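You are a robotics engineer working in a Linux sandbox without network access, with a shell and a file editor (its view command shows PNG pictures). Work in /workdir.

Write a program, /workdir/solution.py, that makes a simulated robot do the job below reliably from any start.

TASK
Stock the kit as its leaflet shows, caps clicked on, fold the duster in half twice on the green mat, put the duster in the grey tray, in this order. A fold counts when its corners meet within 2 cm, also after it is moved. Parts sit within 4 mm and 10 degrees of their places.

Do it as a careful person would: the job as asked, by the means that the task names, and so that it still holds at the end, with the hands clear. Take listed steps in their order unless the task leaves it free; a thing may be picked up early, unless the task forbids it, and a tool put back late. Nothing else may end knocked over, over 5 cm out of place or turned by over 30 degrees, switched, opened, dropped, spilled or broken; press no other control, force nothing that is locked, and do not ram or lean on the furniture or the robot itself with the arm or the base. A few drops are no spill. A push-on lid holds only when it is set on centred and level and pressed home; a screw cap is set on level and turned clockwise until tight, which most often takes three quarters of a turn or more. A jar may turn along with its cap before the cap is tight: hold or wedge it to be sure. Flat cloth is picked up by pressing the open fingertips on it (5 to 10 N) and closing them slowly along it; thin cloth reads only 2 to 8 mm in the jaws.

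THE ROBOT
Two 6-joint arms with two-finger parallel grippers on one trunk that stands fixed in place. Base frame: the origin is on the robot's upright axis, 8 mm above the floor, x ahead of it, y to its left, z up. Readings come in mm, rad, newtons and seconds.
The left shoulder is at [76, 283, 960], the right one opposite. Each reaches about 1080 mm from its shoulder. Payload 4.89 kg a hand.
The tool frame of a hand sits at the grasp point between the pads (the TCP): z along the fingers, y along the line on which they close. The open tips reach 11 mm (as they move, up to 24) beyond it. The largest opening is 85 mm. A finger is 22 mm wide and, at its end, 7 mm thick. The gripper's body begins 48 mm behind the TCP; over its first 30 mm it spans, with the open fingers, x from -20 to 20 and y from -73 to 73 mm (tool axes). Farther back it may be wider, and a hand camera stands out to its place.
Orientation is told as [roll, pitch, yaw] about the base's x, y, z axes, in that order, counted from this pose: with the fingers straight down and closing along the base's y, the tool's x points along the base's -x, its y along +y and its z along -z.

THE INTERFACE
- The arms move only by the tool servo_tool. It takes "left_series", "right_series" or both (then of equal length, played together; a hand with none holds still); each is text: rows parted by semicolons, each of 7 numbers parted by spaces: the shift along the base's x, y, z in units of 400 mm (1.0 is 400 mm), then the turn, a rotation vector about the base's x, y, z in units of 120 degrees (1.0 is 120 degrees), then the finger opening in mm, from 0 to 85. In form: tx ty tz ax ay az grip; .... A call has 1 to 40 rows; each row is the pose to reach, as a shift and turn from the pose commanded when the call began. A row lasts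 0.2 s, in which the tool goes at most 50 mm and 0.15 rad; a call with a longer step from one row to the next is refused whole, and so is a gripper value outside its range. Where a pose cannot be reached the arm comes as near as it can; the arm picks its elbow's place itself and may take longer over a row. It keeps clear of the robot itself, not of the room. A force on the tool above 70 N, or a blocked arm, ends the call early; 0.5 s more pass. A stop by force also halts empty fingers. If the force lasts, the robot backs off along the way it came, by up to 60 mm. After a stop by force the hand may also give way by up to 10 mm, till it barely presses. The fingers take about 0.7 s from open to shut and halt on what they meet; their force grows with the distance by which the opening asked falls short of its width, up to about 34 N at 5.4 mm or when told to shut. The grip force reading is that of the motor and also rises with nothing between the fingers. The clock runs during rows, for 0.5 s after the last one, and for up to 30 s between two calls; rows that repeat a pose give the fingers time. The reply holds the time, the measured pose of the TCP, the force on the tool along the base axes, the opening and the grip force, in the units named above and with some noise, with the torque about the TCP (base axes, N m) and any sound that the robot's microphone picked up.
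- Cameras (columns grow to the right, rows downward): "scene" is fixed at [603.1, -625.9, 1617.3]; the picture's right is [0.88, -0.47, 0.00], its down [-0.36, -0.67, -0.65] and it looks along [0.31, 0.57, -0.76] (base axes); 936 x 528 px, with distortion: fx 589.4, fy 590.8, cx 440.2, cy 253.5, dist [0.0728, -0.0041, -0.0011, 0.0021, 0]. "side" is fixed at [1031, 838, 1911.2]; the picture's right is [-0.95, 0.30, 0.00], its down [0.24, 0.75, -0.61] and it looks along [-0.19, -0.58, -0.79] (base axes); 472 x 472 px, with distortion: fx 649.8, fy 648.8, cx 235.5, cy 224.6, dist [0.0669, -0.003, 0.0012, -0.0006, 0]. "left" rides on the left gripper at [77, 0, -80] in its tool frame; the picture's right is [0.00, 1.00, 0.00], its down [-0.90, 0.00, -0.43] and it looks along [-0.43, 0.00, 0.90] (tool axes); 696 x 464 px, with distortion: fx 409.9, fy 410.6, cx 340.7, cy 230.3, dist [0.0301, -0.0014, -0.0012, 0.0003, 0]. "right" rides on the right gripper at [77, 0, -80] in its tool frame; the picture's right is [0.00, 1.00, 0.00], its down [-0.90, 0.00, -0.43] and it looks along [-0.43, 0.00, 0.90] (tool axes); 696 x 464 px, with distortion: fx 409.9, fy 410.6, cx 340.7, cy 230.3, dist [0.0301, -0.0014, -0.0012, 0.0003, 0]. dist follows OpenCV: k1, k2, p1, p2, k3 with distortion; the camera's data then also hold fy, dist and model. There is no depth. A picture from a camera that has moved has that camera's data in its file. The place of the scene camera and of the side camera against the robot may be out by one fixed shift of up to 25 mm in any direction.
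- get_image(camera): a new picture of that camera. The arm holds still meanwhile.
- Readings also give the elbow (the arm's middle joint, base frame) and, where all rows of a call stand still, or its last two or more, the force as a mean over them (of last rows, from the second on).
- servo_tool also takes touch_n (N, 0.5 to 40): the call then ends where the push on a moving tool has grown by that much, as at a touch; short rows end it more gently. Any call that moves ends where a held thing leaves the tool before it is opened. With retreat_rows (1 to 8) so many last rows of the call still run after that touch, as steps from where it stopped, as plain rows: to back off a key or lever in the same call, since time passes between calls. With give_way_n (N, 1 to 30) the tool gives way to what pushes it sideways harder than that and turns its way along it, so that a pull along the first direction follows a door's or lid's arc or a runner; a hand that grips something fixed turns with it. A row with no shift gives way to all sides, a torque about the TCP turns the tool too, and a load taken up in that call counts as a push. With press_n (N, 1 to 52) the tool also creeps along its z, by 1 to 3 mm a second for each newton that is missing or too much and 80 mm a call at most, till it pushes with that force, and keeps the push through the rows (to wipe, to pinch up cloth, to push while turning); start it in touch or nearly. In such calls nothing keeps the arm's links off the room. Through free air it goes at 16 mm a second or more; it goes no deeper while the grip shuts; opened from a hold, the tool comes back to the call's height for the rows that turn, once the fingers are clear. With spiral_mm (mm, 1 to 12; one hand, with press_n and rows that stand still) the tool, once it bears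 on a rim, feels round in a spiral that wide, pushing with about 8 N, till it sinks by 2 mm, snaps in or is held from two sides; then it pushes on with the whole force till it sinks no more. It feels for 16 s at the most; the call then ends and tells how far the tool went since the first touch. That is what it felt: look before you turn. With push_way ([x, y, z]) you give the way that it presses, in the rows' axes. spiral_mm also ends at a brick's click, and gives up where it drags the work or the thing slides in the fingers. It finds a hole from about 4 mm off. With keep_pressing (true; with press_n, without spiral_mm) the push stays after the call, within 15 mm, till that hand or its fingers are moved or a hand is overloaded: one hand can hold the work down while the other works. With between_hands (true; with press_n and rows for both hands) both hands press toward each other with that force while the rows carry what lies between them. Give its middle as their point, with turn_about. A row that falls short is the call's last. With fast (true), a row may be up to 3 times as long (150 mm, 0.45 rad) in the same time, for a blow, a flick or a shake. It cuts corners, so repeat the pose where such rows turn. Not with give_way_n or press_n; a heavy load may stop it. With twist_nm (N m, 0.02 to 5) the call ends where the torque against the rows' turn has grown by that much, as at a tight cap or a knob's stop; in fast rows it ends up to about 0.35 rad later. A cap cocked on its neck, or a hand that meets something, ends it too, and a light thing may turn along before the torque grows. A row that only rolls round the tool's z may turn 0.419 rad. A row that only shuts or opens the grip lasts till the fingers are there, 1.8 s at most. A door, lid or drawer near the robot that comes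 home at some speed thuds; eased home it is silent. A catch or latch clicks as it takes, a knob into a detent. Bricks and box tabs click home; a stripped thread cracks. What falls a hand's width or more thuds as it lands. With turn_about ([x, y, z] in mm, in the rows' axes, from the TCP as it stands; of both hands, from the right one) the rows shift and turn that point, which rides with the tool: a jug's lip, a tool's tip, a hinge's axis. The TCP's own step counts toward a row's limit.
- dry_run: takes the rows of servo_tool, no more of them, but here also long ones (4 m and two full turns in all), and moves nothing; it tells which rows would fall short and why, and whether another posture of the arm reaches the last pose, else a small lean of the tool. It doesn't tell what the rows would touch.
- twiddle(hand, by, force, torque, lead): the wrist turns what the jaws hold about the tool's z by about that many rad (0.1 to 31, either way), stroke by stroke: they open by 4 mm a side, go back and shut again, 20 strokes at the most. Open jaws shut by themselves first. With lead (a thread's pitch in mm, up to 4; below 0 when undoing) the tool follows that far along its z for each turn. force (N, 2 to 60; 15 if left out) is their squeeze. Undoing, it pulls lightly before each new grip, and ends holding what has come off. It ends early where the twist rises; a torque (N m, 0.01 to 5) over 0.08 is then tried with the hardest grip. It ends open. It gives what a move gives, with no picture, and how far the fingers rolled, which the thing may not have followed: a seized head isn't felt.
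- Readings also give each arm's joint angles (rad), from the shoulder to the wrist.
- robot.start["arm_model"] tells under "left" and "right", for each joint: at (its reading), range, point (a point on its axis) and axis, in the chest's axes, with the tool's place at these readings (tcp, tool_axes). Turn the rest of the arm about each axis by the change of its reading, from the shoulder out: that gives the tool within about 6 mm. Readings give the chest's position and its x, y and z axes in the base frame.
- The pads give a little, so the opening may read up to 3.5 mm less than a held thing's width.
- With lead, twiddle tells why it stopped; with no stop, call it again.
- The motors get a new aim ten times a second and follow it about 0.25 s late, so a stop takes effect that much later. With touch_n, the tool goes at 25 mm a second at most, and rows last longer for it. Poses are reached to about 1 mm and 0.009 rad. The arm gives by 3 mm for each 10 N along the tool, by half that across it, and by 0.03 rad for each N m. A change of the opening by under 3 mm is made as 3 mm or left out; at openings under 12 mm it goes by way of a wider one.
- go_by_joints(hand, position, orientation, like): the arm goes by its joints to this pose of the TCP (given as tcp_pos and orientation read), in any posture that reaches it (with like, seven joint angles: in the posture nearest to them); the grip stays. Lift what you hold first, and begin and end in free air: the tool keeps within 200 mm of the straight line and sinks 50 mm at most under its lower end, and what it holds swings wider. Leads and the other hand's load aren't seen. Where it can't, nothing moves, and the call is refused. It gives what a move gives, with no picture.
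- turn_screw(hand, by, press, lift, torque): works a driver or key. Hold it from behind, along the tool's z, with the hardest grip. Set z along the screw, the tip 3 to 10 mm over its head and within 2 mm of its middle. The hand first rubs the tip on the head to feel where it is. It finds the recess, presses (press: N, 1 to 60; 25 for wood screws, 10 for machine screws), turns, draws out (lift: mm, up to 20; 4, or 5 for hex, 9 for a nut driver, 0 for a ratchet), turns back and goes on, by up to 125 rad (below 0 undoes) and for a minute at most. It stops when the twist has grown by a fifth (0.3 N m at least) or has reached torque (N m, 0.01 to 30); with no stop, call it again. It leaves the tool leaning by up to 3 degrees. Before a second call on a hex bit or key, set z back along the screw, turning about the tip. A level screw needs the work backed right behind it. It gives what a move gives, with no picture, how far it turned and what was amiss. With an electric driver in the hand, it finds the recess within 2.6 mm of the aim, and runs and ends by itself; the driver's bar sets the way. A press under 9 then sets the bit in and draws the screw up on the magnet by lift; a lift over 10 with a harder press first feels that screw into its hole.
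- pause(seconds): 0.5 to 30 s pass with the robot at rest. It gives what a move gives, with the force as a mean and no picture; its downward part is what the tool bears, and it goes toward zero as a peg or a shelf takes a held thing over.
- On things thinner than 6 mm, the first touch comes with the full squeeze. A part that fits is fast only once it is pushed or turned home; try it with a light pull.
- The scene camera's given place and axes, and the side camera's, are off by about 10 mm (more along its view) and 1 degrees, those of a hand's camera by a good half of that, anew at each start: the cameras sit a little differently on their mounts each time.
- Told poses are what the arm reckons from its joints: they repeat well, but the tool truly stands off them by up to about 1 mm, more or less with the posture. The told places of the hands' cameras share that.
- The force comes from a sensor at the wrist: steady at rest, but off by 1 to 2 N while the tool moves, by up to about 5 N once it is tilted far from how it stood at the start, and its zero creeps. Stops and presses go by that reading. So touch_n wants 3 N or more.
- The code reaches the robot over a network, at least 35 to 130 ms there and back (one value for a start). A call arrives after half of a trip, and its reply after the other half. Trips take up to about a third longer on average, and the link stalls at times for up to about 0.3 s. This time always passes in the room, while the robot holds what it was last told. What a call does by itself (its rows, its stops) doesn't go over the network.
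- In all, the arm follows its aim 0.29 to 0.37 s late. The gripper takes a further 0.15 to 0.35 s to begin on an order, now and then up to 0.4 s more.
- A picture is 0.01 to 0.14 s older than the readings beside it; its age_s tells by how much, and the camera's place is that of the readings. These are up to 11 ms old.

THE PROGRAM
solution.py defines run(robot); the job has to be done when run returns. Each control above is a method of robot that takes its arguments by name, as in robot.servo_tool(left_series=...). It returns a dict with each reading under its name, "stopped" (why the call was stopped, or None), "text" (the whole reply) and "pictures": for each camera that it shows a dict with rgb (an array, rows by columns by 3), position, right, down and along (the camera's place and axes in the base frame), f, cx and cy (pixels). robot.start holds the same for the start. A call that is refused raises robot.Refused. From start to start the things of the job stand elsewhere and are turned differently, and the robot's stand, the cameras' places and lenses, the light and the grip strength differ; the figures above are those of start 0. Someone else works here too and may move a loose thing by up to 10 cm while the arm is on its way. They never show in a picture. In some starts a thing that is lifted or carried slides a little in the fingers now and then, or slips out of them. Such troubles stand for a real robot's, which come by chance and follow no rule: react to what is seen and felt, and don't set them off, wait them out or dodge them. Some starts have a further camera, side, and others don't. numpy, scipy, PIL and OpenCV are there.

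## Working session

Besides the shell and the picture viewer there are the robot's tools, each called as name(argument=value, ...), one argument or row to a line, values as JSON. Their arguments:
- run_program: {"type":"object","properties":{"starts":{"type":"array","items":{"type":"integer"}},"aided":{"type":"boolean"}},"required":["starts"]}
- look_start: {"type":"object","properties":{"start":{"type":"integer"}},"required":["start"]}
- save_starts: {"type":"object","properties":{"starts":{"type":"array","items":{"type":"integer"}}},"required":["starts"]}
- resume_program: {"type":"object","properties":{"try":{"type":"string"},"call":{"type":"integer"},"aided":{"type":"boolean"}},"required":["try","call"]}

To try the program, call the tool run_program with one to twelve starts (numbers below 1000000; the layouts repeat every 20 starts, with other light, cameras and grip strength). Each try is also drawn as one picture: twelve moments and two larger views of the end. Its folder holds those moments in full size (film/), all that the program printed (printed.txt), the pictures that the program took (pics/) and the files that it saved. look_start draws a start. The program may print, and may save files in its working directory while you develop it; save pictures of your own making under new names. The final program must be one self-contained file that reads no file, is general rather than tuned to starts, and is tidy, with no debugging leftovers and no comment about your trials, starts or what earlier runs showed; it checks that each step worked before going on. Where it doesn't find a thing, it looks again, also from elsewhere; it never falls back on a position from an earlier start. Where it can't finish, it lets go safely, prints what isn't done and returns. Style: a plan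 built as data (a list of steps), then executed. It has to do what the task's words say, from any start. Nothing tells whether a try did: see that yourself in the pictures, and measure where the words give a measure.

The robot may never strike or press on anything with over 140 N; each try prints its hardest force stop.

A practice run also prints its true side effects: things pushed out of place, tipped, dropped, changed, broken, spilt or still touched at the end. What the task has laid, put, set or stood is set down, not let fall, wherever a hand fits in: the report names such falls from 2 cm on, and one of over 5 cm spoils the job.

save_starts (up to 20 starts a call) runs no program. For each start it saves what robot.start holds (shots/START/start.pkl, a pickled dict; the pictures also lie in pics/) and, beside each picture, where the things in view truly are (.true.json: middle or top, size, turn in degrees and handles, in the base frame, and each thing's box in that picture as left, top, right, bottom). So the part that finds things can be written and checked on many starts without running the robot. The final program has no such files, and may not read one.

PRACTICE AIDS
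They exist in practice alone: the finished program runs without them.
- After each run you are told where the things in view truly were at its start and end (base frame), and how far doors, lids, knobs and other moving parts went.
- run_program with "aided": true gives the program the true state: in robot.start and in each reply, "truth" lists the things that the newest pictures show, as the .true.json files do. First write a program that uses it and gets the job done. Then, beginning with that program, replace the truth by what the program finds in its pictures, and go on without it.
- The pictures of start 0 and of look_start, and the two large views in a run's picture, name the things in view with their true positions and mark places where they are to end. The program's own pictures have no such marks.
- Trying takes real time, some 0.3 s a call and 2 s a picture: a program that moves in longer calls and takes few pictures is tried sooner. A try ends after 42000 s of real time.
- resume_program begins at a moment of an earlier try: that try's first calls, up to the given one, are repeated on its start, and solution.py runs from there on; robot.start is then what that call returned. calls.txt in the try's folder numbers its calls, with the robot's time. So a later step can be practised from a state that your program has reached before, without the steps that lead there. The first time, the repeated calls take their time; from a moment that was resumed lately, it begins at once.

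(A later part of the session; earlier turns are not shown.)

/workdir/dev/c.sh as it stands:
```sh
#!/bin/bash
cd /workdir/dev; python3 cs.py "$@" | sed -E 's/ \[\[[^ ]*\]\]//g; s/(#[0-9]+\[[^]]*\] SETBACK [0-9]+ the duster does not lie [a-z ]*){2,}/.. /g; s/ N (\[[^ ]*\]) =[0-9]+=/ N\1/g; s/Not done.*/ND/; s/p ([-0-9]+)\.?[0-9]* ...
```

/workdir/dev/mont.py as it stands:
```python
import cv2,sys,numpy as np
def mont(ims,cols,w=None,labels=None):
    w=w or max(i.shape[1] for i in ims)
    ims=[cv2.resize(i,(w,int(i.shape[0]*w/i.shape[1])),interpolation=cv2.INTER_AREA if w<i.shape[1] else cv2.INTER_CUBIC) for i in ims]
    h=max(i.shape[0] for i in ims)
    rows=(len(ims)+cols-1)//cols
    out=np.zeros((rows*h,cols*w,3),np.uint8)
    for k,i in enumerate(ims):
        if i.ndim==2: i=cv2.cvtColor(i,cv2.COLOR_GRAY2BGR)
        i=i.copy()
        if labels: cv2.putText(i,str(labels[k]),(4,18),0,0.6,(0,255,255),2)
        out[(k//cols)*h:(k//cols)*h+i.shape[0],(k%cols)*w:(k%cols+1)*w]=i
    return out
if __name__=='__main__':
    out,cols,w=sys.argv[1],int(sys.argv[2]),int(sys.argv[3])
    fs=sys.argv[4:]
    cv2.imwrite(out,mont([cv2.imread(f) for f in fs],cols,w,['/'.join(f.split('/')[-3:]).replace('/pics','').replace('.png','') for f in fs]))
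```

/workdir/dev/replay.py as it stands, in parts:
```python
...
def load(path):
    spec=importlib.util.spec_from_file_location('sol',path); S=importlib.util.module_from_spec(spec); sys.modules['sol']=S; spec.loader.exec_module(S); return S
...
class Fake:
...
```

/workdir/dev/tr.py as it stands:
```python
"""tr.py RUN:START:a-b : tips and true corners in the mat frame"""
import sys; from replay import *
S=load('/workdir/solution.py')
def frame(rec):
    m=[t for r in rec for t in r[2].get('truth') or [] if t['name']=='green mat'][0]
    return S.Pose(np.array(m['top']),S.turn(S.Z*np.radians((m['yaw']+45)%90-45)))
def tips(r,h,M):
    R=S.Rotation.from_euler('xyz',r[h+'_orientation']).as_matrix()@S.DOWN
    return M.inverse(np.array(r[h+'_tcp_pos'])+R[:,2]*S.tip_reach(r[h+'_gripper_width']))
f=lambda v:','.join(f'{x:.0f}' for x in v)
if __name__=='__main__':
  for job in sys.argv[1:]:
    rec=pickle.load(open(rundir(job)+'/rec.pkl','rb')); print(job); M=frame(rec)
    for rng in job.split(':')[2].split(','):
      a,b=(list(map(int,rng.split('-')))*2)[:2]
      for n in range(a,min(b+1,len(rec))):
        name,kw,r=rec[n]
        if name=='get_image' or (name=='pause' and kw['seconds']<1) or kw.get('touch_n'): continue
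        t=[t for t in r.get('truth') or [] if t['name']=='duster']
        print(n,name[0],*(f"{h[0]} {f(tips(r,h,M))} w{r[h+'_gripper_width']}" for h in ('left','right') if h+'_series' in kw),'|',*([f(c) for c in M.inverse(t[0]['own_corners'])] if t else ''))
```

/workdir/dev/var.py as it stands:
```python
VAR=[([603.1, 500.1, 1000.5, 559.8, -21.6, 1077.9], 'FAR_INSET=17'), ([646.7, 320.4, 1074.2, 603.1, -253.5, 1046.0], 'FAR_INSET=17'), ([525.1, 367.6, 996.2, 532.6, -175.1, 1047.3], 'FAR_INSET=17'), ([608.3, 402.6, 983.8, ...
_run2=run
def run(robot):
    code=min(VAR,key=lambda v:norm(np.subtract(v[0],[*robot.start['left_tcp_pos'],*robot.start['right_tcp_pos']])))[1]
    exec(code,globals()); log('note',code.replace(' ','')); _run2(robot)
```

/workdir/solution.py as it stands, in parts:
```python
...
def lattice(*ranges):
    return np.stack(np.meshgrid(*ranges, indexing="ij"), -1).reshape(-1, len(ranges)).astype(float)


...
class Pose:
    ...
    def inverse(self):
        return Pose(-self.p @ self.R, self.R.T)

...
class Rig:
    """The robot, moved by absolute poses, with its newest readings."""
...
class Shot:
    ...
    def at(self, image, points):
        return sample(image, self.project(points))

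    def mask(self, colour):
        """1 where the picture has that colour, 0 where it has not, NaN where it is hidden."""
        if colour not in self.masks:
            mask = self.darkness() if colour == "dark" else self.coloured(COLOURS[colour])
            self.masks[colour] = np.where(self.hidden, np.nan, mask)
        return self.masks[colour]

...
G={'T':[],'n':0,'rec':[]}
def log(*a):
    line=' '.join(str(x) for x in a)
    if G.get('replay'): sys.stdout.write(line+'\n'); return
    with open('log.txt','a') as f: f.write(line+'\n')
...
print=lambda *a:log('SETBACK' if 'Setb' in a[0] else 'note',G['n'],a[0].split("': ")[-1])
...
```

```bash
cd /workdir/dev && ./c.sh 052; python3 t31.py 052 | head -60; cat t31.py; cat tail_common.py; cat variants.py
```

```text
052:10 FAR_INSET=17 4.8 2.4 #56[x-193,-212 d-8,25 t15] p11 3.6 1.5 #85[=26= x-8,-10,-23 y20,4,11 t24] N[-24,10] 4.8 3.6 #116[=28= x-9,-8,-23 y23,8,14 t29] N[-23,14] 121 OK
052:15 FAR_INSET=24 1.6 2.4 #54[x-195,-199 d-4,4 t14] p4 p10 4.9 2.7 #90[=11= x-9,-9,-6 y-2,-4,-2 t27] N[0,0] 4.3 4.1 #121[=6= x-1,1,0 y-3,-4,-1 t19] N[0,0] 126 OK
052:40 FAR_INSET=17 2.3 2.3 #54[x-192,-192 d-10,-9 t12] p-1 p12 2.0 (6.7) 6.7 #90[=82= x-6,0,73 y-1,-10,21 t24] N[-59,14] 2.0 2.9 #121[=96= x-7,3,77 y-1,-16,-31 t41] N[-58,22] 126 OK
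052:41 FAR_INSET=17 2.2 2.9 #54[x-193,-191 d-6,-8 t11] p-1 p13 3.6 (6.1) 6.1 #90[=14= x-4,-1,-1 y-6,-13,-14 t27] N[-3,9] 4.3 3.6 #121[=16= x-3,5,4 y0,-11,-13 t20] N[-7,16] 126 OK
052:43 FAR_INSET=17 2.9 2.9 #54[x-193,-193 d-7,-7 t11] p-1 p13 3.1 3.9 #90[=13= x2,8,4 y-4,-11,-8 t25] N[-4,3] 3.6 3.1 #121[=16= x1,9,5 y0,-13,-9 t20] N[-5,4] 126 OK
052:46 FAR_INSET=24 3.1 2.4 #54[x-193,-190 d-8,-9 t13] p-1 p13 4.0 1.9 #90[=16= x-2,2,5 y-6,-16,-14 t17] N[-4,10] 4.8 4.8 #121[=15= x-2,6,6 y0,-11,-11 t20] N[-7,13] 126 OK
052:48 FAR_INSET=17 3.2 2.8 #54[x-197,-193 d-6,-7 t12] p-1 p12 4.0 4.0 #90[=9= x-2,2,5 y-7,-8,-6 t17] N[0,0] (6.4) (7.2) 6.0 4.0 #127[=18= x-8,0,3 y11,-5,-3 t23] N[-8,17] 132 OK
052:52 FAR_INSET=24 3.2 2.7 #54[x-194,-194 d-7,-7 t10] p-1 p13 5.3 2.4 #91[=16= x-4,1,7 y-3,-14,-14 t21] N[-5,11] 4.1 4.4 #122[=19= x-3,7,10 y1,-11,-12 t24] N[-8,14] 127 OK
052:53 FAR_INSET=17 2.7 2.7 #54[x-191,-195 d-8,-6 t11] p-1 p13 3.1 4.4 #90[=14= x-9,-6,1 y-4,-10,-13 t19] N[0,0] 5.1 4.1 #121[=19= x-9,0,5 y2,-11,-11 t20] N[-7,14] 126 OK
052:55 FAR_INSET=24 3.3 2.9 #54[x-195,-194 d-6,-6 t9] p-1 p13 4.0 4.8 #90[=11= x-3,1,3 y-7,-10,-5 t17] N[-5,2] 5.3 4.0 #121[=8= x0,4,5 y-2,-6,-3 t18] N[-3,4] 126 OK
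052:58 FAR_INSET=24 2.4 2.4 #54[x-193,-188 d-12,-9 t13] p-1 p10 3.6 5.2 #90[=11= x-6,0,4 y-7,-9,-5 t17] N[0,0] (6.4) (6.8) (9.6) (10.0) 10.0 4.0 #130[=22= x-14,-2,3 y11,-4,-3 t24] N[-11,16] 135 OK
052:112 FAR_INSET=24 3.3 2.0 #54[x-192,-192 d-11,-7 t14] p-1 p11 4.0 (6.9) 6.9 #90[=25= x21,24,2 y-9,-7,-4 t26] N[-18,6] (6.3) (6.9) (6.9) (6.3) 6.3 5.0 #130[=27= x21,24,1 y-10,-9,-2 t19] N[-20,7] 135 OK
052:10 l-4.9 e-7.6 w4.8 d25; r+2.8 e-0.9 w2.4 d-8; N-5.3 [-10,19,12,-12] w3.6; F-10.8 w1.5; shear 2 in -3
052:15 l+0.0 e-8.3 w1.6 d4; r+1.6 e+0.0 w2.4 d-4; N+1.2 [-13,10,9,-5] w4.9; F-0.7 w2.7; shear -6 in -2
052:40 l+0.6 e+1.4 w2.3 d-9; r+1.9 e-0.3 w2.3 d-10; N+0.6 [-10,12,9,-9] w2.0; F+0.8 w6.7; shear -39 in 6
052:41 l-1.0 e+2.9 w2.2 d-9; r+0.7 e+1.2 w2.9 d-7; N+0.0 [-12,11,10,-10] w3.6; F+2.9 w6.1; shear -2 in -11
052:43 l-1.8 e+4.0 w2.9 d-7; r+0.8 e+0.9 w2.9 d-7; N-2.3 [-12,10,10,-12] w3.1; F+0.6 w3.9; shear 3 in -7
052:46 l-0.4 e+2.7 w3.1 d-9; r+1.2 e+0.4 w2.4 d-8; N+2.3 [-11,15,14,-11] w4.0; F+2.0 w1.9; shear -2 in -12
052:48 l-0.1 e+2.4 w3.2 d-7; r+1.8 e+0.8 w2.8 d-6; N-0.9 [-11,10,10,-10] w4.0; F+0.1 w4.0; shear -3 in -4
052:52 l-0.1 e+3.3 w3.2 d-7; r+1.4 e+1.0 w2.7 d-7; N+1.4 [-6,11,11,-7] w5.3; F+4.7 w2.4; shear -5 in -13
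052:53 l-1.0 e+2.7 w2.7 d-6; r+1.2 e+0.7 w2.7 d-8; N-0.2 [-12,15,11,-13] w3.1; F+0.8 w4.4; shear -8 in -10
052:55 l+0.6 e+1.5 w3.3 d-6; r+2.1 e+0.4 w2.9 d-6; N-0.5 [-10,11,10,-10] w4.0; F-0.8 w4.8; shear -2 in -4
052:58 l-0.3 e+0.9 w2.4 d-9; r+1.4 e+0.2 w2.4 d-11; N+2.3 [-8,14,14,-7] w3.6; F+0.2 w5.2; shear -5 in -3
052:112 l-1.2 e+2.7 w3.3 d-7; r+1.2 e+0.3 w2.0 d-11; N+0.1 [-8,12,11,-9] w4.0; F-4.2 w6.9; shear 21 in -1
"""true offsets of the pinches from the middle + corner take-up"""
from tr import *
for run in sys.argv[1:]:
  for d in sorted(glob.glob(f'/workdir/runs/{run}_*'),key=lambda d:int(d.split('start')[1])):
    rec=pickle.load(open(d+'/rec.pkl','rb')); M=frame(rec); out=[]
    def C(n):
        for k in range(n,0,-1):
            t=[t for t in rec[k][2].get('truth') or [] if t['name']=='duster']
            if t: return M.inverse(t[0]['own_corners'])
    L=[l.split() for l in open(d+'/log.txt')]; ins=[int(w[1]) for w in L if w[0]=='insp' and 'own' in w and int(w[1])>45]
    if len(ins)<2: continue
    for w in L:
        if w[0]!='pinch': continue
        n,h=int(w[1]),w[2]; p=tips(rec[n][2],h,M); c0,c1=C(n-2),C(n)
        if n<ins[0]:
            i,j=(0,3) if h=='left' else (1,2); u=S.unit(c0[j]-c0[i]); c=C(ins[0])
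            out.append(f"{h[0]}{(p-(c0[i]+c0[j])/2)@u:+.1f} e{-((c1-c0)[[i,j]]@u).mean():+.1f} w{w[3]} d{c[i,0]-c[j,0]:.0f};")
        elif n<ins[1]:
            u=S.unit(c0[3]-c0[2]); out.append(f"{'N' if h=='left' else 'F'}{(p-c0.mean(0))@u:+.1f} "+(f"[{f((c1-c0)@u)}] " if h=='left' else '')+f"w{w[3]};")
    c=C(ins[1]); print(run+':'+d.split('start')[1],*out,f"shear {(c[1,0]+c[2,0]-c[0,0]-c[3,0])/2:.0f} in {(c[2,1]+c[3,1]-c[0,1]-c[1,1])/2:.0f}")

import sys,pickle,time,traceback,functools
np.set_printoptions(precision=2,suppress=True,linewidth=200)
G={'T':[],'n':0,'rec':[]}
def log(*a):
    line=' '.join(str(x) for x in a)
    if G.get('replay'): sys.stdout.write(line+'\n'); return
    with open('log.txt','a') as f: f.write(line+'\n')
def tfind(tr,name): return [t for t in tr if t['name']==name]
TN={'white bottle':'contact cleaner bottle','teal bottle':'screen cleaner bottle','swab tube':'swab tube','red brush':'soft brush','yellow brush':'brass brush','pen':'contact pen','bottle cap':'bottle cap','pen cap':'pen cap'}
def terr(part):
    c=part.pose(Z*part.kind.length/2); L=tfind(G['T'],TN[part.kind.name])
    if not L: return 'no truth'
    t=min(L,key=lambda t:norm(t['centre']-c)); return f"{(c-t['centre']).round(1)} tilt {t['tilt']}/{np.degrees(np.arccos(np.clip(part.pose.axis[2],-1,1))):.0f}"+(f" yaw {t['yaw']}/{np.degrees(bearing(part.pose.axis)):.0f}" if t['tilt']>5 else '')
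def brief(r,h='left'):
    extra=[l[:70] for l in r['text'].split('\n') if not l.startswith(('left','right','chest','time_s'))]
    return f"t={r['time_s']} p={r[h+'_tcp_pos']} F={r[h+'_ft_force']} w={r[h+'_gripper_width']} gf={r[h+'_gripper_force']} {extra or ''}"
class Recorder:
    def __init__(s,robot):
        s.robot=robot; s.start=robot.start; s.Refused=robot.Refused; s.note('start',{},robot.start)
    def note(s,name,kw,r):
        if r.get('truth'): G['T']=r['truth']
        G['rec'].append((name,kw,{**r,'pictures':{c:{k:v for k,v in p.items() if k!='rgb'} for c,p in r.get('pictures',{}).items()}}))
        for l in r.get('text','').split('\n') if name!='start' else []:
            if l.startswith('heard') or (l.startswith('stopped') and 'as much as was asked' not in l) or 'went since' in l: log('     !',G['n'],l[:110])
    def __getattr__(s,name):
        def call(**kw):
            G['n']+=1; r=getattr(s.robot,name)(**kw); s.note(name,kw,r); return r
        return call
    def save(s):
        if not G.get('replay'): pickle.dump(G['rec'],open('rec.pkl','wb'))
def after(owner,name):
    def deco(f):
        old=owner[name] if isinstance(owner,dict) else getattr(owner,name)
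        @functools.wraps(old)
        def new(*a,**k):
            r=old(*a,**k); f(r,*a,**k); return r
        owner.__setitem__(name,new) if isinstance(owner,dict) else setattr(owner,name,new)
    return deco
def heldnow(b): return Part(b.held.kind,b.rig.pose('left')@b.held.pose)
def traytruth(kit):
    L=tfind(G['T'],'grey tray'); return (kit.p+4*Z-L[0]['top'],round(np.degrees(bearing(kit.R[:,0]))-L[0]['yaw']-90,1).item()) if L else ''
@after(globals(),'calibrate')
def _(r,rig,hand,kit): log('cal',hand,r.p,rig.trim[hand],rig.gain[hand],*traytruth(r))
@after(Bench,'survey')
def _(r,b,*a): log('survey',G['n'],len(b.loose),'; '.join(f'{p.kind.name} {terr(p)}' for p in b.loose if 'no' in terr(p) or max(abs(float(v)) for v in terr(p)[1:].split(']')[0].split())>2.5) if G['T'] else [p.kind.name for p in b.loose])
@after(Bench,'take')
def _(r,b,part,g): log(' take',G['n'],part.kind.name,'price',round(g.price,1),'lean',*(round(norm(attitude('left',p)[:2]),2) for p in (g.take,g.leave)),terr(heldnow(b)),b.rig.width('left'),b.rig.reply['left_gripper_force'])
@after(Bench,'track_kit')
def _(r,b,shot,sh,i=None): log('  track',G['n'],i,r,*traytruth(b.kit),terr(b.seat(b.stacks[i][-1],i)) if i is not None and b.stacks[i] else '','held '+terr(heldnow(b)) if b.held else '')
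@after(Bench,'check_hold')
def _(r,b,*a): log('  HOLD',G['n'],terr(heldnow(b)))
@after(Bench,'lower')
def _(r,b,axes,foot,*a): log('  lower',G['n'],round(b.height_over(foot),1),terr(heldnow(b)))
@after(globals(),'bore_shade')
def _(r,shot,cap): log('  bore',G['n'],round(float(r),2),terr(cap))
"""variants.py '40,41:A=1;B=2' ... -> var.py"""
import sys,glob,pickle
T=[]
for a in sys.argv[1:]:
    ss,code=a.split(':',1)
    for s in ss.split(','):
        f=glob.glob(f'/workdir/shots/{s}/start.pkl')
        r=pickle.load(open(f[0],'rb')) if f else pickle.load(open(sorted(glob.glob(f'/workdir/runs/*_start{s}/rec.pkl'))[-1],'rb'))[0][2]
        T.append(([*r['left_tcp_pos'],*r['right_tcp_pos']],code))
open('/workdir/dev/var.py','w').write(f'''VAR={T!r}
_run2=run
def run(robot):
    code=min(VAR,key=lambda v:norm(np.subtract(v[0],[*robot.start['left_tcp_pos'],*robot.start['right_tcp_pos']])))[1]
    exec(code,globals()); log('note',code.replace(' ','')); _run2(robot)
''')
```

```bash
cd /workdir && cat src/00_head.py src/10_arm.py
```

```text
"""Stocks the cleaning kit, folds the duster twice on the mat and lays it in the tray.

Lengths are in mm, angles in rad and forces in N. The kit's frame has its origin on the table
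under the middle of the tray, x toward the row of sockets, y along that row and z up.
"""
from collections import Counter
from collections.abc import Callable
from contextlib import suppress
from dataclasses import dataclass
from itertools import permutations, product

import cv2
import numpy as np
from scipy.optimize import least_squares
from scipy.spatial.transform import Rotation


class Setback(Exception):
    """A step did not turn out as meant."""


# ---------------------------------------------------------------------------------- geometry

X, Y, Z = np.eye(3)
LEVEL = X + Y
DOWN = np.diag([-1.0, 1.0, -1.0])
norm = np.linalg.norm


def unit(vector):
    return vector / np.maximum(norm(vector, axis=-1, keepdims=True), 1e-9)


def turn(rotation_vector):
    return Rotation.from_rotvec(rotation_vector).as_matrix()


def turn_between(start, end):
    return Rotation.from_matrix(end @ start.T).as_rotvec()


def swing(start, end):
    """The shortest rotation vector that takes one direction to another."""
    axis = np.cross(start, end)
    return unit(axis) * np.arctan2(norm(axis), start @ end)


def bearing(vector):
    return np.arctan2(vector[..., 1], vector[..., 0])


def toward(angle):
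    return np.stack([np.cos(angle), np.sin(angle), np.zeros_like(angle)], -1)


def lattice(*ranges):
    return np.stack(np.meshgrid(*ranges, indexing="ij"), -1).reshape(-1, len(ranges)).astype(float)


def lathe(profile, sides=32):
    """Points on a body of revolution about z, from (height, radius) pairs."""
    ring = toward(np.linspace(0, 2 * np.pi, sides, endpoint=False))
    return np.vstack([ring * radius + Z * height for height, radius in profile])


@dataclass(frozen=True, eq=False)
class Pose:
    """A place p and axes R; calling it carries points from its frame into the outer one."""
    p: np.ndarray
    R: np.ndarray

    def __call__(self, points):
        return np.asarray(points, float) @ self.R.T + self.p

    def __matmul__(self, other):
        return Pose(self(other.p), self.R @ other.R)

    def __add__(self, shift):
        return Pose(self.p + shift, self.R)

    @property
    def inverse(self):
        return Pose(-self.p @ self.R, self.R.T)

    @property
    def axis(self):
        return self.R[..., 2]

    def turned(self, rotation_vector, pivot):
        rotation = turn(rotation_vector)
        return Pose(pivot + rotation @ (self.p - pivot), rotation @ self.R)

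    def nudged(self, change):
        """Shifted (mm) and turned (mrad) in its own axes."""
        return self @ Pose(change[:3], turn(change[3:] / 1000))


# -------------------------------------------------------------------------------------- arms

HANDS = ("left", "right")
SIDE = {"left": 1, "right": -1}
SHOULDER = {hand: np.array([60.0, 420.0 * SIDE[hand], 960.0]) for hand in HANDS}
MIN_STRETCH, MAX_STRETCH = 200, 806
MAX_ROLL = 2.8
OPEN = 85


def tip_reach(opening):
    """How far the fingertips stand beyond the TCP."""
    return 24.5 - 57.15 * (1 - np.sqrt(1 - (opening / 114.3 - 0.1) ** 2))


def wrist(hand, pose):
    """The three wrist joints, the arm's stretch and the last joint's roll at tool poses."""
    last = pose.p - 242 * pose.axis
    offset = (last - SHOULDER[hand]) * LEVEL
    heading = bearing(offset) + SIDE[hand] * np.arcsin(127 / np.maximum(norm(offset, axis=-1), 127))
    across = toward(heading + np.pi / 2)
    back = unit(np.cross(across, pose.axis))
    middle = last + 100 * back
    first = middle + SIDE[hand] * 127 * across
    roll = np.arctan2(np.sum(pose.R[..., 1] * back, -1), np.sum(pose.R[..., 0] * back, -1))
    arm = first - SHOULDER[hand]
    stretch = norm(arm, axis=-1) * (np.sum(arm * toward(heading), -1) > 100)
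    return np.stack([first, middle, last], -2), stretch, roll


def within_reach(hand, pose, pivot, hinge=None):
    """The pose, leant about the pivot as little as the arm's length calls for."""
    hinge = unit(np.cross(pivot - SHOULDER[hand], Z)) if hinge is None else hinge
    for lean in sorted(np.arange(-1, 1, 0.01), key=abs):
        leant = pose.turned(hinge * lean, pivot)
        if MIN_STRETCH < wrist(hand, leant)[1] < MAX_STRETCH:
            return leant
    raise Setback(f"the {hand} arm does not reach")


def attitude(hand, pose):
    """The tool's lean and yaw, the yaw counted so that the last joint stays in its range."""
    lean = swing(-Z, pose.axis)
    yaw = bearing(turn(-lean) @ -pose.R[:, 0])
    rough = bearing(pose.p - SHOULDER[hand]) + wrist(hand, pose)[2]
    return lean + Z * (yaw + 2 * np.pi * np.round((rough - yaw) / (2 * np.pi)))


def trace(paths, step):
    """Fills in each hand's list of poses with steps short enough for a row, the hands in time."""
    knots = np.array([[[pose.p, attitude(hand, pose)] for pose in path]
                      for hand, path in paths.items()]).swapaxes(0, 1)
    track = [knots[0]]
    for here, there in zip(knots, knots[1:]):
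        count = 1 + int((norm(there - here, axis=-1) / [step, 0.12]).max())
        track += list(np.linspace(here, there, count + 1)[1:])
    return {hand: [Pose(p, turn(angles * LEVEL) @ turn(angles * Z) @ DOWN) for p, angles in own]
            for hand, own in zip(paths, np.swapaxes(track, 0, 1))}


def in_range(hand, pose):
    """The pose, shifted toward or away from the shoulder as far as the arm's length calls for."""
    while wrist(hand, pose)[1] < MIN_STRETCH:
        pose += 3 * X
    while wrist(hand, pose)[1] > MAX_STRETCH + 8:
        pose += 3 * unit((SHOULDER[hand] - pose.p) * LEVEL)
    return pose


def finger_boxes(opening):
    """The fingers and their links as boxes, each a range of the tool's x, y and z."""
    tip = tip_reach(opening)
    return [((-wide, wide), (side * opening / 2, side * min(opening / 2 + thick, 73)),
             (tip - back, tip - front))
            for wide, thick, front, back in ((11, 7.5, 0, 6), (11, 13.5, 6, 40), (15, 32, 40, 55),
                                             (18, 45, 55, 70), (20, 73, 70, 120))
            for side in (-1, 1)]


class Rig:
    """The robot, moved by absolute poses, with its newest readings."""

    def __init__(self, robot):
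        self.robot = robot
        self.reply = robot.start
        self.clicked = False
        self.opening = dict.fromkeys(HANDS, OPEN)
        self.trim = {hand: np.zeros(6) for hand in HANDS}
        self.gain = {hand: np.ones(3) for hand in HANDS}
        self.mount = {hand: self.pose(hand).inverse @ Shot(robot.start["pictures"][hand]).pose
                      for hand in HANDS}

    def pose(self, hand):
        axes = Rotation.from_euler("xyz", self.reply[f"{hand}_orientation"]).as_matrix() @ DOWN
        return Pose(np.array(self.reply[f"{hand}_tcp_pos"], float), axes)

    def width(self, hand):
        return self.reply[f"{hand}_gripper_width"]

    def look(self, hand):
        self.pause(0.5)
        picture = self.robot.get_image(camera=hand)["pictures"][hand]
        shot = Shot(picture, self.trim[hand], self.gain[hand])
        for box in finger_boxes(self.width(hand))[:6]:
            shot.hidden |= shot.cover(self.pose(hand)(lattice(*box)))
        return shot

    def pause(self, seconds):
        self.reply = self.robot.pause(seconds=seconds)

    def send(self, rows, **options):
        """Plays rows of (shift, turn, opening) for each hand; tells whether they were stopped."""
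        series = {}
        for hand, steps in rows.items():
            numbers = [[*shift / 400, *spin / np.radians(120), gap] for shift, spin, gap in steps]
            series[f"{hand}_series"] = ";".join(" ".join(f"{n:.6f}" for n in row) for row in numbers)
            self.opening[hand] = steps[-1][2]
        self.reply = self.robot.servo_tool(**series, **options)
        heard = self.reply["text"].partition("heard")[2].partition("\n")[0]
        self.clicked |= "snap" in heard or "click" in heard
        return bool(self.reply["stopped"])

    def follow(self, paths, step=45, **options):
        """Takes the hands through their lists of poses; tells whether they were stopped."""
        tracks = trace({hand: [self.pose(hand), *path] for hand, path in paths.items()}, step)
        for first in range(0, min(map(len, tracks.values())) - 1, 40):
            rows = {hand: [(pose.p - track[first].p, turn_between(track[first].R, pose.R),
                            self.opening[hand]) for pose in track[first + 1:first + 41]]
                    for hand, track in tracks.items()}
            if self.send(rows, **options):
                return True
        return False

    def go(self, hand, *path, step=45):
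        """Moves one hand through free air."""
        if self.follow({hand: path}, step) or norm(self.pose(hand).p - path[-1].p) > 25:
            raise Setback(f"the {hand} hand was held up: {self.reply['stopped']}")

    def settle(self, hand, point, place):
        """Takes up what little a point of the tool is off its place."""
        for _ in range(3):
            if norm(place - self.pose(hand)(point)) > 0.5:
                self.shift(hand, place - self.pose(hand)(point))
        if norm(place - self.pose(hand)(point)) > 3:
            raise Setback(f"the {hand} hand falls short")

    def shift(self, hand, shift, step=45, **options):
        return self.follow({hand: [self.pose(hand) + shift]}, step, **options)

    def grip(self, hand, opening, rows=1, **options):
        return self.send({hand: [(0 * Z, 0 * Z, opening)] * rows}, **options)

    def press(self, hand, force, rows=6, **options):
        self.grip(hand, self.opening[hand], rows, press_n=force, push_way=[0, 0, -1], **options)

    def relax(self, hand):
        """Gives way as far as the arm is sprung by a push."""
        force = np.array(self.reply[f"{hand}_ft_force"])
        if norm(force) > 5:
            self.shift(hand, force * [0.13, 0.13, 0.25])

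    def park(self, hand):
        """Lifts the hand and draws it back to its own side."""
        now = self.pose(hand)
        rest = SHOULDER[hand] + [400, 130 * SIDE[hand], 100]
        risen = Pose(now.p * LEVEL + Z * max(now.p[2], rest[2] - 80), now.R)
        self.go(hand, in_range(hand, risen), Pose(rest, DOWN))

    def view_pose(self, hand, target, distance, tilt, side=0.0, roll=0.0):
        """The tool pose from which the camera has the target in the part clear of the fingers."""
        sight = turn(Z * (bearing(target - SHOULDER[hand]) + side)) @ turn(-Y * tilt)
        axes = sight @ np.column_stack([Y, X, -Z]) @ turn(Z * roll) @ turn(-X * 0.2)
        camera = Pose(target + distance * sight[:, 2], axes)
        return within_reach(hand, camera @ self.mount[hand].inverse, target)
```

```bash
cd /workdir/dev && cat tr.py; cat pics.py; ls ../runs/052_*start112/pics | head -40; cat ../runs/052_*start112/log.txt | cut -c1-220; sed -n 1,75p ../src/20_vision.py
```

```text
"""tr.py RUN:START:a-b : tips and true corners in the mat frame"""
import sys; from replay import *
S=load('/workdir/solution.py')
def frame(rec):
    m=[t for r in rec for t in r[2].get('truth') or [] if t['name']=='green mat'][0]
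    return S.Pose(np.array(m['top']),S.turn(S.Z*np.radians((m['yaw']+45)%90-45)))
def tips(r,h,M):
    R=S.Rotation.from_euler('xyz',r[h+'_orientation']).as_matrix()@S.DOWN
    return M.inverse(np.array(r[h+'_tcp_pos'])+R[:,2]*S.tip_reach(r[h+'_gripper_width']))
f=lambda v:','.join(f'{x:.0f}' for x in v)
if __name__=='__main__':
  for job in sys.argv[1:]:
    rec=pickle.load(open(rundir(job)+'/rec.pkl','rb')); print(job); M=frame(rec)
    for rng in job.split(':')[2].split(','):
      a,b=(list(map(int,rng.split('-')))*2)[:2]
      for n in range(a,min(b+1,len(rec))):
        name,kw,r=rec[n]
        if name=='get_image' or (name=='pause' and kw['seconds']<1) or kw.get('touch_n'): continue
        t=[t for t in r.get('truth') or [] if t['name']=='duster']
        print(n,name[0],*(f"{h[0]} {f(tips(r,h,M))} w{r[h+'_gripper_width']}" for h in ('left','right') if h+'_series' in kw),'|',*([f(c) for c in M.inverse(t[0]['own_corners'])] if t else ''))
"""pics.py COLS WIDTH RUN:START:from-to ... -> /tmp/m.png of the pictures taken in those calls"""
import sys; from replay import *
ims=[];labs=[]
for job in sys.argv[3:]:
    f=Fake(rundir(job))
    for rng in job.split(':')[2].split(','):
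        a,b=(list(map(int,rng.split('-')))*2)[:2]
        for n in sorted(f.ids):
            if a<=n<=b:
                for c,p in f.get(n)['pictures'].items(): ims.append(p['rgb'][...,::-1]); labs.append(f"{job.split(':')[1]}:{n} {c[0]}")
cv2.imwrite('/tmp/m.png',mont(ims,int(sys.argv[1]),int(sys.argv[2]),labs))
000_left.json
000_left.png
000_right.json
000_right.png
000_scene.json
000_scene.png
000_side.json
000_side.png
005_left.json
005_left.png
010_right.json
010_right.png
014_right.json
014_right.png
017_right.json
017_right.png
022_left.json
022_left.png
026_left.json
026_left.png
029_left.json
029_left.png
034_right.json
034_right.png
038_right.json
038_right.png
042_left.json
042_left.png
049_right.json
049_right.png
065_right.json
065_right.png
069_right.json
069_right.png
074_left.json
074_left.png
082_left.json
082_left.png
089_left.json
089_left.png
note FAR_INSET=24
cal right [651.53 208.42 731.26] [ 6.82 -3.09  1.15 -2.1  13.68  7.82] [1.02 0.96 1.  ] [-0.47 -0.58 -0.74] 0.1
cal left [650.95 208.19 732.21] [-3.07  0.44 -3.19 -9.49  3.92  2.  ] [1.16 1.09 1.07] [-1.05 -0.81  0.21] 0.1
find 31 [-2.2 -1.5 -0.8] 413 332 own [[-186,164,2],[-139,-161,2],[191,-101,2],[146,198,2]] f1 334 335 all 460 top 26 open 0.97 sides [325,333,297,332] err [[0,-3],[1,0],[-2,2],[-2,-3]]
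 pinch 37 left 3.3 [-22. 182.   0.]
 pinch 43 right 2.0 [  25. -129.    0.]
insp 54 own [[-199,203,4],[-203,-137,3],[-192,-134,2],[-192,197,2]] f1 9 11 all 340 top 14 open 0.51 sides [338,168,341,167] err [[1,-1],[-1,1],[-1,-7],[1,0]]
note p -1
note p 11.75
 pinch 68 left 4.0 [-192.   32.    0.]
  wad 78 right 6.9
 pinch 78 right 6.9 [-59.  30.   0.]
insp 90 own [[-145,29,2],[-124,20,7],[-121,22,5],[-143,25,3]] f1 5 5 all 25 top 26 open 0.27 sides [161,183,147,161] err [[1,0],[2,-1],[-3,0],[-4,-1]]
note N [-18,6] =25= [[20,-12],[23,-10],[2,-5]]
  track 97 None [0.99 1.   1.   1.   0.94 1.  ] [-1.13 -0.57  0.21] 0.1  
  wad 104 left 6.3
  wad 107 left 6.9
  wad 110 left 6.9
  wad 113 left 6.3
 pinch 113 left 6.3 [-127.  167.    0.]
 pinch 120 right 5.0 [  2. 175.   0.]
insp 130 own [[-174,274,5],[-153,264,11],[-150,265,9],[-173,272,7]] f1 3 4 all 27 top 19 open 0.27 sides [158,189,152,168] err [[2,2],[-2,0],[-2,-2],[2,-2]]
note N [-20,7] =27= [[22,-10],[25,-9],[2,-2]]
note 135 The job is done.
# ---------------------------------------------------------------------------------- pictures

# Boxes of hue, saturation and value, in pictures scaled so that the kit is a middle grey.
ANY = (-360, 360)
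COLOURS = {
    "white": [((-10, 70), (0.05, 0.2), (0.35, 9)), (ANY, (0, 0.2), (0.72, 9))],
    "teal": [((125, 195), (0.17, 1), (0.08, 9))],
    "purple": [((250, 310), (0.15, 1), (0.08, 9)), ((-50, -10), (0.1, 0.3), (0.08, 9))],
    "red": [((-8, 11), (0.6, 1), (0.15, 9))],
    "yellow": [((39, 56), (0.72, 1), (0.25, 9))],
    "black": [(ANY, (0, 0.55), (0, 0.2))],
    "orange": [((11, 25), (0.62, 1), (0.55, 9)), ((11, 23), (0.76, 1), (0.3, 9))],
    "blue": [((208, 240), (0.3, 1), (0.06, 9))],
    "pink": [((-35, -3), (0.25, 0.72), (0.15, 9))],
    "green": [((115, 165), (0.18, 1), (0.08, 9))],
    "table": [((28, 46), (0.2, 0.43), (0.22, 9))],
}


def sample(image, pixels):
    """Image values at pixel places of any shape; NaN outside the image."""
    flat = np.clip(pixels.reshape(-1, 2), -9, 9999).astype(np.float32)
    rows = np.resize(flat, (len(flat) // 1024 + 1, 1024, 2))
    values = cv2.remap(image, rows, None, cv2.INTER_LINEAR, borderValue=(np.nan,) * 3)
    return values.reshape(-1, *image.shape[2:])[:len(flat)].reshape(pixels.shape[:-1] + image.shape[2:])


class Shot:
    """A picture with its camera, corrected for the mount's error and the colour cast."""

    def __init__(self, picture, trim=np.zeros(6), gain=1.0):
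        axes = np.column_stack([picture["right"], picture["down"], picture["along"]])
        told = Pose(np.array(picture["position"], float), Rotation.from_matrix(axes).as_matrix())
        self.pose = told.nudged(trim)
        self.rgb = (picture["rgb"] * gain / 255).astype(np.float32)
        self.focus = np.array([picture["f"], picture.get("fy", picture["f"])])
        self.centre = np.array([picture["cx"], picture["cy"]])
        self.lens = picture.get("dist", [0] * 5)
        self.hidden = np.zeros(self.rgb.shape[:2], bool)
        self.masks = {}

    def pixels(self, local):
        """Where points given in the camera's own frame appear."""
        flat = np.clip(local[..., :2] / np.maximum(local[..., 2:], 1e-3), -2, 2)
        x, y = flat[..., 0], flat[..., 1]
        k1, k2, p1, p2, k3 = self.lens
        r = x * x + y * y
        bulge = 1 + r * (k1 + r * (k2 + r * k3)) + 2 * (p1 * y + p2 * x)
        return np.stack([x * bulge + p2 * r, y * bulge + p1 * r], -1) * self.focus + self.centre

    def project(self, points):
        return self.pixels(self.pose.inverse(points))

    def at(self, image, points):
        return sample(image, self.project(points))

    def mask(self, colour):
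        """1 where the picture has that colour, 0 where it has not, NaN where it is hidden."""
        if colour not in self.masks:
            mask = self.darkness() if colour == "dark" else self.coloured(COLOURS[colour])
            self.masks[colour] = np.where(self.hidden, np.nan, mask)
        return self.masks[colour]

    def darkness(self):
        """High where the picture is much darker than its surroundings."""
        grey = cv2.GaussianBlur(self.rgb.mean(2), (0, 0), 1) + 0.01
        return np.clip(1.6 * (1 - grey / cv2.dilate(grey, np.ones((21, 21)))), 0, 1)

    def coloured(self, boxes):
        hsv = cv2.cvtColor(cv2.GaussianBlur(self.rgb, (0, 0), 0.8), cv2.COLOR_RGB2HSV)
        hsv[..., 0] = (hsv[..., 0] + 50) % 360 - 50
        mask = np.any([cv2.inRange(hsv, *np.array(box, float).T) for box in boxes], 0)
        return cv2.GaussianBlur(mask.astype(np.float32), (0, 0), 0.8)

    def cover(self, points):
```

```bash
cd /workdir/dev && rm -f /tmp/m.png; python3 pics.py 4 420 052:112:50-54 052:10:52-56 052:41:50-54 052:52:50-54 052:40:50-54 052:48:50-54; cat replay.py
```

```text
"""replay.py RUN [calls to dump fits at...]: replays a recorded run through solution.py (or the run's own with OWN=1)."""
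import sys,os,pickle,glob,cv2,numpy as np,importlib.util
sys.path.insert(0,'/workdir/dev')
from mont import mont
def load(path):
    spec=importlib.util.spec_from_file_location('sol',path); S=importlib.util.module_from_spec(spec); sys.modules['sol']=S; spec.loader.exec_module(S); return S
class End(BaseException): pass
class Fake:
    class Refused(Exception): pass
    def __init__(s,d,last=10**9):
        s.d=d; s.rec=pickle.load(open(d+'/rec.pkl','rb')); s.n=0; s.ids=dict(zip([n for n,r in enumerate(s.rec) if r[2]['pictures']],sorted({int(os.path.basename(f).split('_')[0]) for f in glob.glob(d+'/pics/*.png')}))); s.start=s.get(0); s.last=last
    def get(s,n):
        r=dict(s.rec[n][2]); r['pictures']={c:{**p,'rgb':cv2.imread(f'{s.d}/pics/{s.ids[n]:03d}_{c}.png')[...,::-1].copy()} for c,p in r['pictures'].items()}; return r
    def __getattr__(s,name):
        def call(**kw):
            s.n+=1
            if s.n>=len(s.rec) or s.n>s.last or s.rec[s.n][0]!=name: raise End(s.n)
            return s.get(s.n)
        return call
def overlay(S,model,images,n0,n1,scale=3):
    out={}
    for (rgb,mask),a,b in zip(images,model(n0),model(n1)):
        if id(rgb) not in out: out[id(rgb)]=[cv2.resize((np.clip(rgb,0,1)**.7*255).astype(np.uint8)[...,::-1],None,fx=scale,fy=scale,interpolation=cv2.INTER_CUBIC),[]]
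        im,pts=out[id(rgb)]
        m=cv2.resize(np.nan_to_num(mask),None,fx=scale,fy=scale)>.5; near=np.zeros(m.shape,np.uint8); h=cv2.convexHull((b*scale+1).astype(np.int32)); cv2.fillConvexPoly(near,h,1); cv2.polylines(near,[h],True,1,30)
        im[(cv2.morphologyEx(m.astype(np.uint8),cv2.MORPH_GRADIENT,np.ones((2,2)))>0)&(near>0)]=(255,255,0)
        cv2.polylines(im,[h],True,(0,255,0),1)
        for p in S.match_outline(rgb,mask,b,2)[2]: cv2.circle(im,tuple((p*scale+1).round().astype(int)),2,(0,0,255),-1)
        pts.append(b*scale)
    res=[]
    for im,pts in out.values():
        p=np.clip(np.vstack(pts),0,im.shape[1::-1]); c=(p.min(0)+p.max(0))/2; r=max(np.ptp(p,axis=0).max()/2+40,120)
        res.append(cv2.getRectSubPix(im,(int(2*r),int(2*r)),tuple(map(float,c))))
    return res
def rundir(a): return glob.glob(f'/workdir/runs/{a.split(":")[0].zfill(3)}_start{a.split(":")[1]}')[0]
if __name__=='__main__':
    ims=[]
    for job in sys.argv[1:]:
        d=rundir(job); at=[int(x) for x in job.split(':')[2].split(',')] if job.count(':')>1 else []
        ids=sorted(Fake(d).ids); at=[max(i for i in ids if i<=a) for a in at]
        S=load(d+'/solution.py' if os.environ.get('OWN') else '/workdir/solution.py'); S.G['replay']=True
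        if not os.environ.get('V'): 
            S.log=lambda *a: print(*a) if (not at or S.G['n'] in at) else None
        old=S.fit_outlines
        def new(model,images,spread,*a,old=old,S=S,at=at,**k):
            r=old(model,images,spread,*a,**k)
            if S.G['n'] in at: ims.extend(overlay(S,model,images,np.zeros(len(spread)),r[0])); print(S.G['n'],r)
            return r
        S.fit_outlines=new
        try: S.run(Fake(d,max(at) if at else 10**9))
        except End as e: print('end',e)
    if ims: cv2.imwrite('/tmp/m.png',mont(ims,min(len(ims),3),600))
```

View /tmp/m.png

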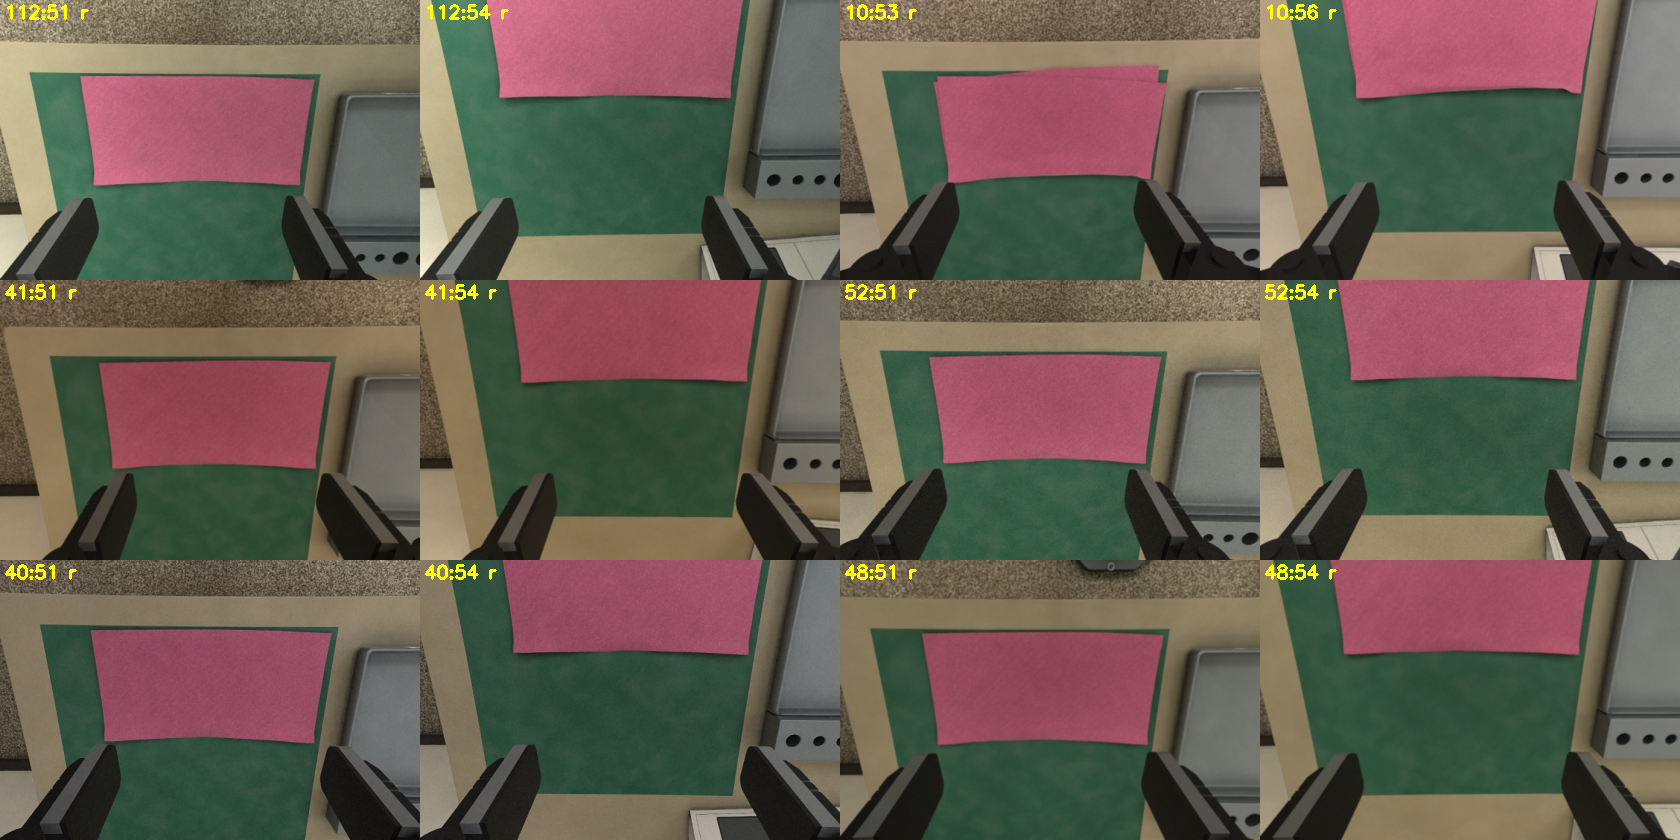

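```bash
cd /workdir/dev && cat > t32.py <<'E'
"""middle of the side edges (from the overview) against the pinches of fold 2"""
from tr import *
import io,contextlib
def shots_of(d,upto):
    T=load(d+'/solution.py'); T.G['replay']=True; T.log=lambda*a:None; got={}
    old=T.Rig.look
    def look(s,h): r=old(s,h); got[T.G['n']]=r; return r
    T.Rig.look=look
    try:
        with contextlib.redirect_stdout(io.StringIO()): T.run(Fake(d,upto))
    except End: pass
    return T,got
def one(d):
    run=d.split('/')[-1][:3]
    rec=pickle.load(open(d+'/rec.pkl','rb')); M=frame(rec)
    def C(n):
        for k in range(n,0,-1):
            t=[t for t in rec[k][2].get('truth') or [] if t['name']=='duster']
            if t: return M.inverse(t[0]['own_corners'])
    L=[l.split() for l in open(d+'/log.txt')]; ins=[int(w[1]) for w in L if w[0]=='insp' and 'own' in w and int(w[1])>45]
    P={w[2]:(int(w[1]),w[3]) for w in L if w[0]=='pinch' and len(ins)>1 and ins[0]<int(w[1])<ins[1]}
    if len(P)<2: return ''
    T,got=shots_of(d,ins[0]); sh=[got[n] for n in sorted(got)[-2:]]; c=C(ins[0]); x0=c[:,0].mean(); y0=c[:,1].mean()
    def mid(shot,xs):
        ys=np.arange(-200,200,.25); g=S.lattice(xs+x0,ys+y0,[3]); m=(shot.at(shot.mask('pink'),M(g))>.5).reshape(len(xs),-1)
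        return np.median([(ys[l].max()+ys[l].min())/2 for l in m if l.any()])+y0
    near=mid(sh[0],np.arange(15,50,3)); far=np.mean([mid(s,np.arange(105,140,3)) for s in sh])
    pn,pf=(tips(rec[P[h][0]][2],h,M) for h in ('left','right')); e=C(ins[1]); b=C(P['left'][0]-2); a=C(P['left'][0]); z=C(P['right'][0])
    return f"{run}:{d.split('start')[1]} near {near-y0:+.1f} far {far-y0:+.1f} | N{pn[1]-near:+.1f} w{P['left'][1]} F{pf[1]-far:+.1f} x{pf[0]-c[2:,0].mean():.0f} w{P['right'][1]} | d {c[0,0]-c[3,0]:.0f},{c[1,0]-c[2,0]:.0f} > {b[0,0]-b[3,0]:.0f},{b[1,0]-b[2,0]:.0f} | shear {(e[1,0]+e[2,0]-e[0,0]-e[3,0])/2:.0f} in {(e[2,1]+e[3,1]-e[0,1]-e[1,1])/2:.0f} dx {(e[2,0]+e[3,0]-e[0,0]-e[1,0])/2:.0f} dy {(e[1,1]+e[2,1]-e[0,1]-e[3,1])/2:.0f}"
if __name__=='__main__':
    from multiprocessing import Pool
    D=[d for run in sys.argv[1:] for d in sorted(glob.glob(f'/workdir/runs/{run}_*'),key=lambda d:int(d.split('start')[1]))]
    print('\n'.join(filter(None,Pool(4).map(one,D))))
E
nproc; time python3 t32.py 050 051 052
```

```text
2
050:40 near -0.5 far -0.6 | N+1.6 w3.5 F-0.2 x156 w4.9 | d -10,-10 > -10,-6 | shear -3 in -3 dx 4 dy -4
050:41 near +1.4 far -0.3 | N-0.1 w2.2 F-1.7 x146 w6.8 | d 4,-7 > -1,-11 | shear 7 in -10 dx 2 dy -21
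050:42 near +1.8 far +1.1 | N+0.5 w4.6 F+0.2 x139 w4.9 | d -7,-7 > -7,-4 | shear -4 in -6 dx 3 dy -5
050:43 near -1.3 far +0.1 | N+0.6 w3.6 F-0.3 x160 w7.3 | d -7,-8 > -5,-4 | shear -12 in -5 dx 3 dy -4
050:44 near -0.2 far +1.7 | N+0.3 w3.6 F+2.9 x148 w4.3 | d -7,-5 > -7,-5 | shear -2 in -3 dx 2 dy -8
050:45 near -0.4 far -0.6 | N+1.6 w2.8 F-0.7 x136 w4.0 | d -7,-7 > -7,-5 | shear -9 in -9 dx 2 dy -3
050:46 near +1.2 far -1.8 | N+2.9 w4.3 F-5.0 x158 w7.2 | d 4,-7 > 0,-11 | shear 11 in -16 dx 10 dy -19
050:47 near -0.6 far -2.2 | N+1.7 w4.1 F-0.4 x144 w6.9 | d -8,-6 > -7,-4 | shear -7 in -6 dx -0 dy -4
050:48 near +1.8 far +0.5 | N+1.6 w3.6 F-1.8 x136 w6.0 | d 7,-6 > 6,-7 | shear 0 in -9 dx 5 dy -3
050:49 near +0.0 far -1.7 | N+1.2 w2.4 F-2.6 x152 w7.2 | d -7,-7 > -7,-7 | shear -5 in 5 dx -7 dy -1
050:50 near -0.9 far -2.2 | N+1.7 w4.4 F-1.7 x147 w3.2 | d -9,-7 > -8,-5 | shear -4 in -4 dx 2 dy -4
050:55 near +0.1 far -0.1 | N+2.0 w3.3 F+1.9 x141 w4.0 | d -7,-7 > -6,-7 | shear -4 in -8 dx -0 dy -8
051:1 near +0.0 far +1.1 | N-2.7 w5.6 F-0.5 x147 w7.5 | d -9,-10 > -3,-0 | shear -1 in -4 dx -16 dy -3
051:6 near +0.1 far +0.1 | N+1.3 w5.1 F+1.7 x144 w7.6 | d -8,-10 > -3,0 | shear 4 in -4 dx -12 dy -6
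051:8 near +0.9 far +2.8 | N-1.0 w3.6 F+0.8 x149 w2.8 | d -7,-9 > -1,4 | shear -3 in -3 dx -12 dy -5
051:41 near +0.6 far +2.5 | N-2.2 w5.0 F+0.5 x138 w6.5 | d -7,-10 > -6,-5 | shear -6 in -10 dx 0 dy -2
051:43 near -1.0 far +0.4 | N+1.1 w2.9 F+0.1 x136 w3.9 | d -7,-7 > -6,-5 | shear 0 in -10 dx 6 dy -3
051:46 near -0.5 far +0.3 | N-0.9 w5.2 F-0.7 x139 w3.6 | d -7,-7 > -3,3 | shear -10 in -9 dx -8 dy -2
051:48 near -0.1 far +0.7 | N-0.3 w3.2 F-0.2 x135 w6.4 | d -8,-6 > -6,-4 | shear -9 in -9 dx 1 dy -2
051:52 near +0.3 far +1.5 | N-0.3 w3.2 F+0.0 x130 w2.4 | d -7,-8 > -4,-5 | shear -5 in -12 dx 4 dy -1
051:55 near -0.1 far +1.0 | N-0.3 w3.5 F+0.1 x129 w2.4 | d -6,-7 > -3,3 | shear -6 in -2 dx -11 dy -3
051:58 near +0.8 far +2.2 | N-0.1 w2.0 F+0.7 x130 w2.4 | d -7,-10 > -6,-5 | shear -5 in -15 dx 8 dy -3
051:112 near -1.2 far -1.4 | N+0.4 w5.3 F-0.1 x139 w5.9 | d -10,-13 > -4,2 | shear 16 in -4 dx -14 dy -2
052:10 near +1.1 far +0.1 | N-6.4 w3.6 F+1.1 x144 w1.5 | d 25,-8 > 25,-8 | shear 2 in -3 dx -12 dy 7
052:15 near +2.9 far +2.7 | N-1.7 w4.9 F-1.0 x140 w2.7 | d 4,-4 > 3,-5 | shear -6 in -2 dx -2 dy -2
052:40 near +0.2 far +0.8 | N+0.1 w2.0 F+1.1 x140 w6.7 | d -9,-10 > -8,-7 | shear -39 in 6 dx 39 dy -16
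052:41 near +0.2 far +1.2 | N-0.3 w3.6 F+0.7 x138 w6.1 | d -9,-7 > -7,-5 | shear -2 in -11 dx 1 dy -2
052:43 near -1.5 far +0.5 | N-0.5 w3.1 F+0.6 x133 w3.9 | d -7,-7 > -5,-6 | shear 3 in -7 dx 5 dy -3
052:46 near -0.2 far -0.1 | N+2.2 w4.0 F+1.1 x132 w1.9 | d -9,-8 > -8,-6 | shear -2 in -12 dx 4 dy -4
052:48 near +0.2 far +0.6 | N-1.0 w4.0 F-0.6 x142 w4.0 | d -7,-6 > -6,-4 | shear -3 in -4 dx 4 dy -4
052:52 near +0.0 far +0.6 | N+1.2 w5.3 F+1.5 x135 w2.4 | d -7,-7 > -5,-5 | shear -5 in -13 dx 6 dy -2
052:53 near -0.2 far +0.4 | N+0.3 w3.1 F+0.6 x137 w4.4 | d -6,-8 > -5,-5 | shear -8 in -10 dx 2 dy -0
052:55 near +0.2 far +0.8 | N-0.6 w4.0 F-0.3 x135 w4.8 | d -6,-6 > -5,-4 | shear -2 in -4 dx 4 dy -6
052:58 near +0.9 far +0.2 | N+1.4 w3.6 F+0.1 x134 w5.2 | d -9,-11 > -8,-7 | shear -5 in -3 dx 5 dy -6
052:112 near -1.5 far -1.4 | N+1.4 w4.0 F-2.1 x135 w6.9 | d -7,-11 > -5,-7 | shear 21 in -1 dx 3 dy -6
real	0m53.917s
user	1m30.471s
sys	0m4.352s
```

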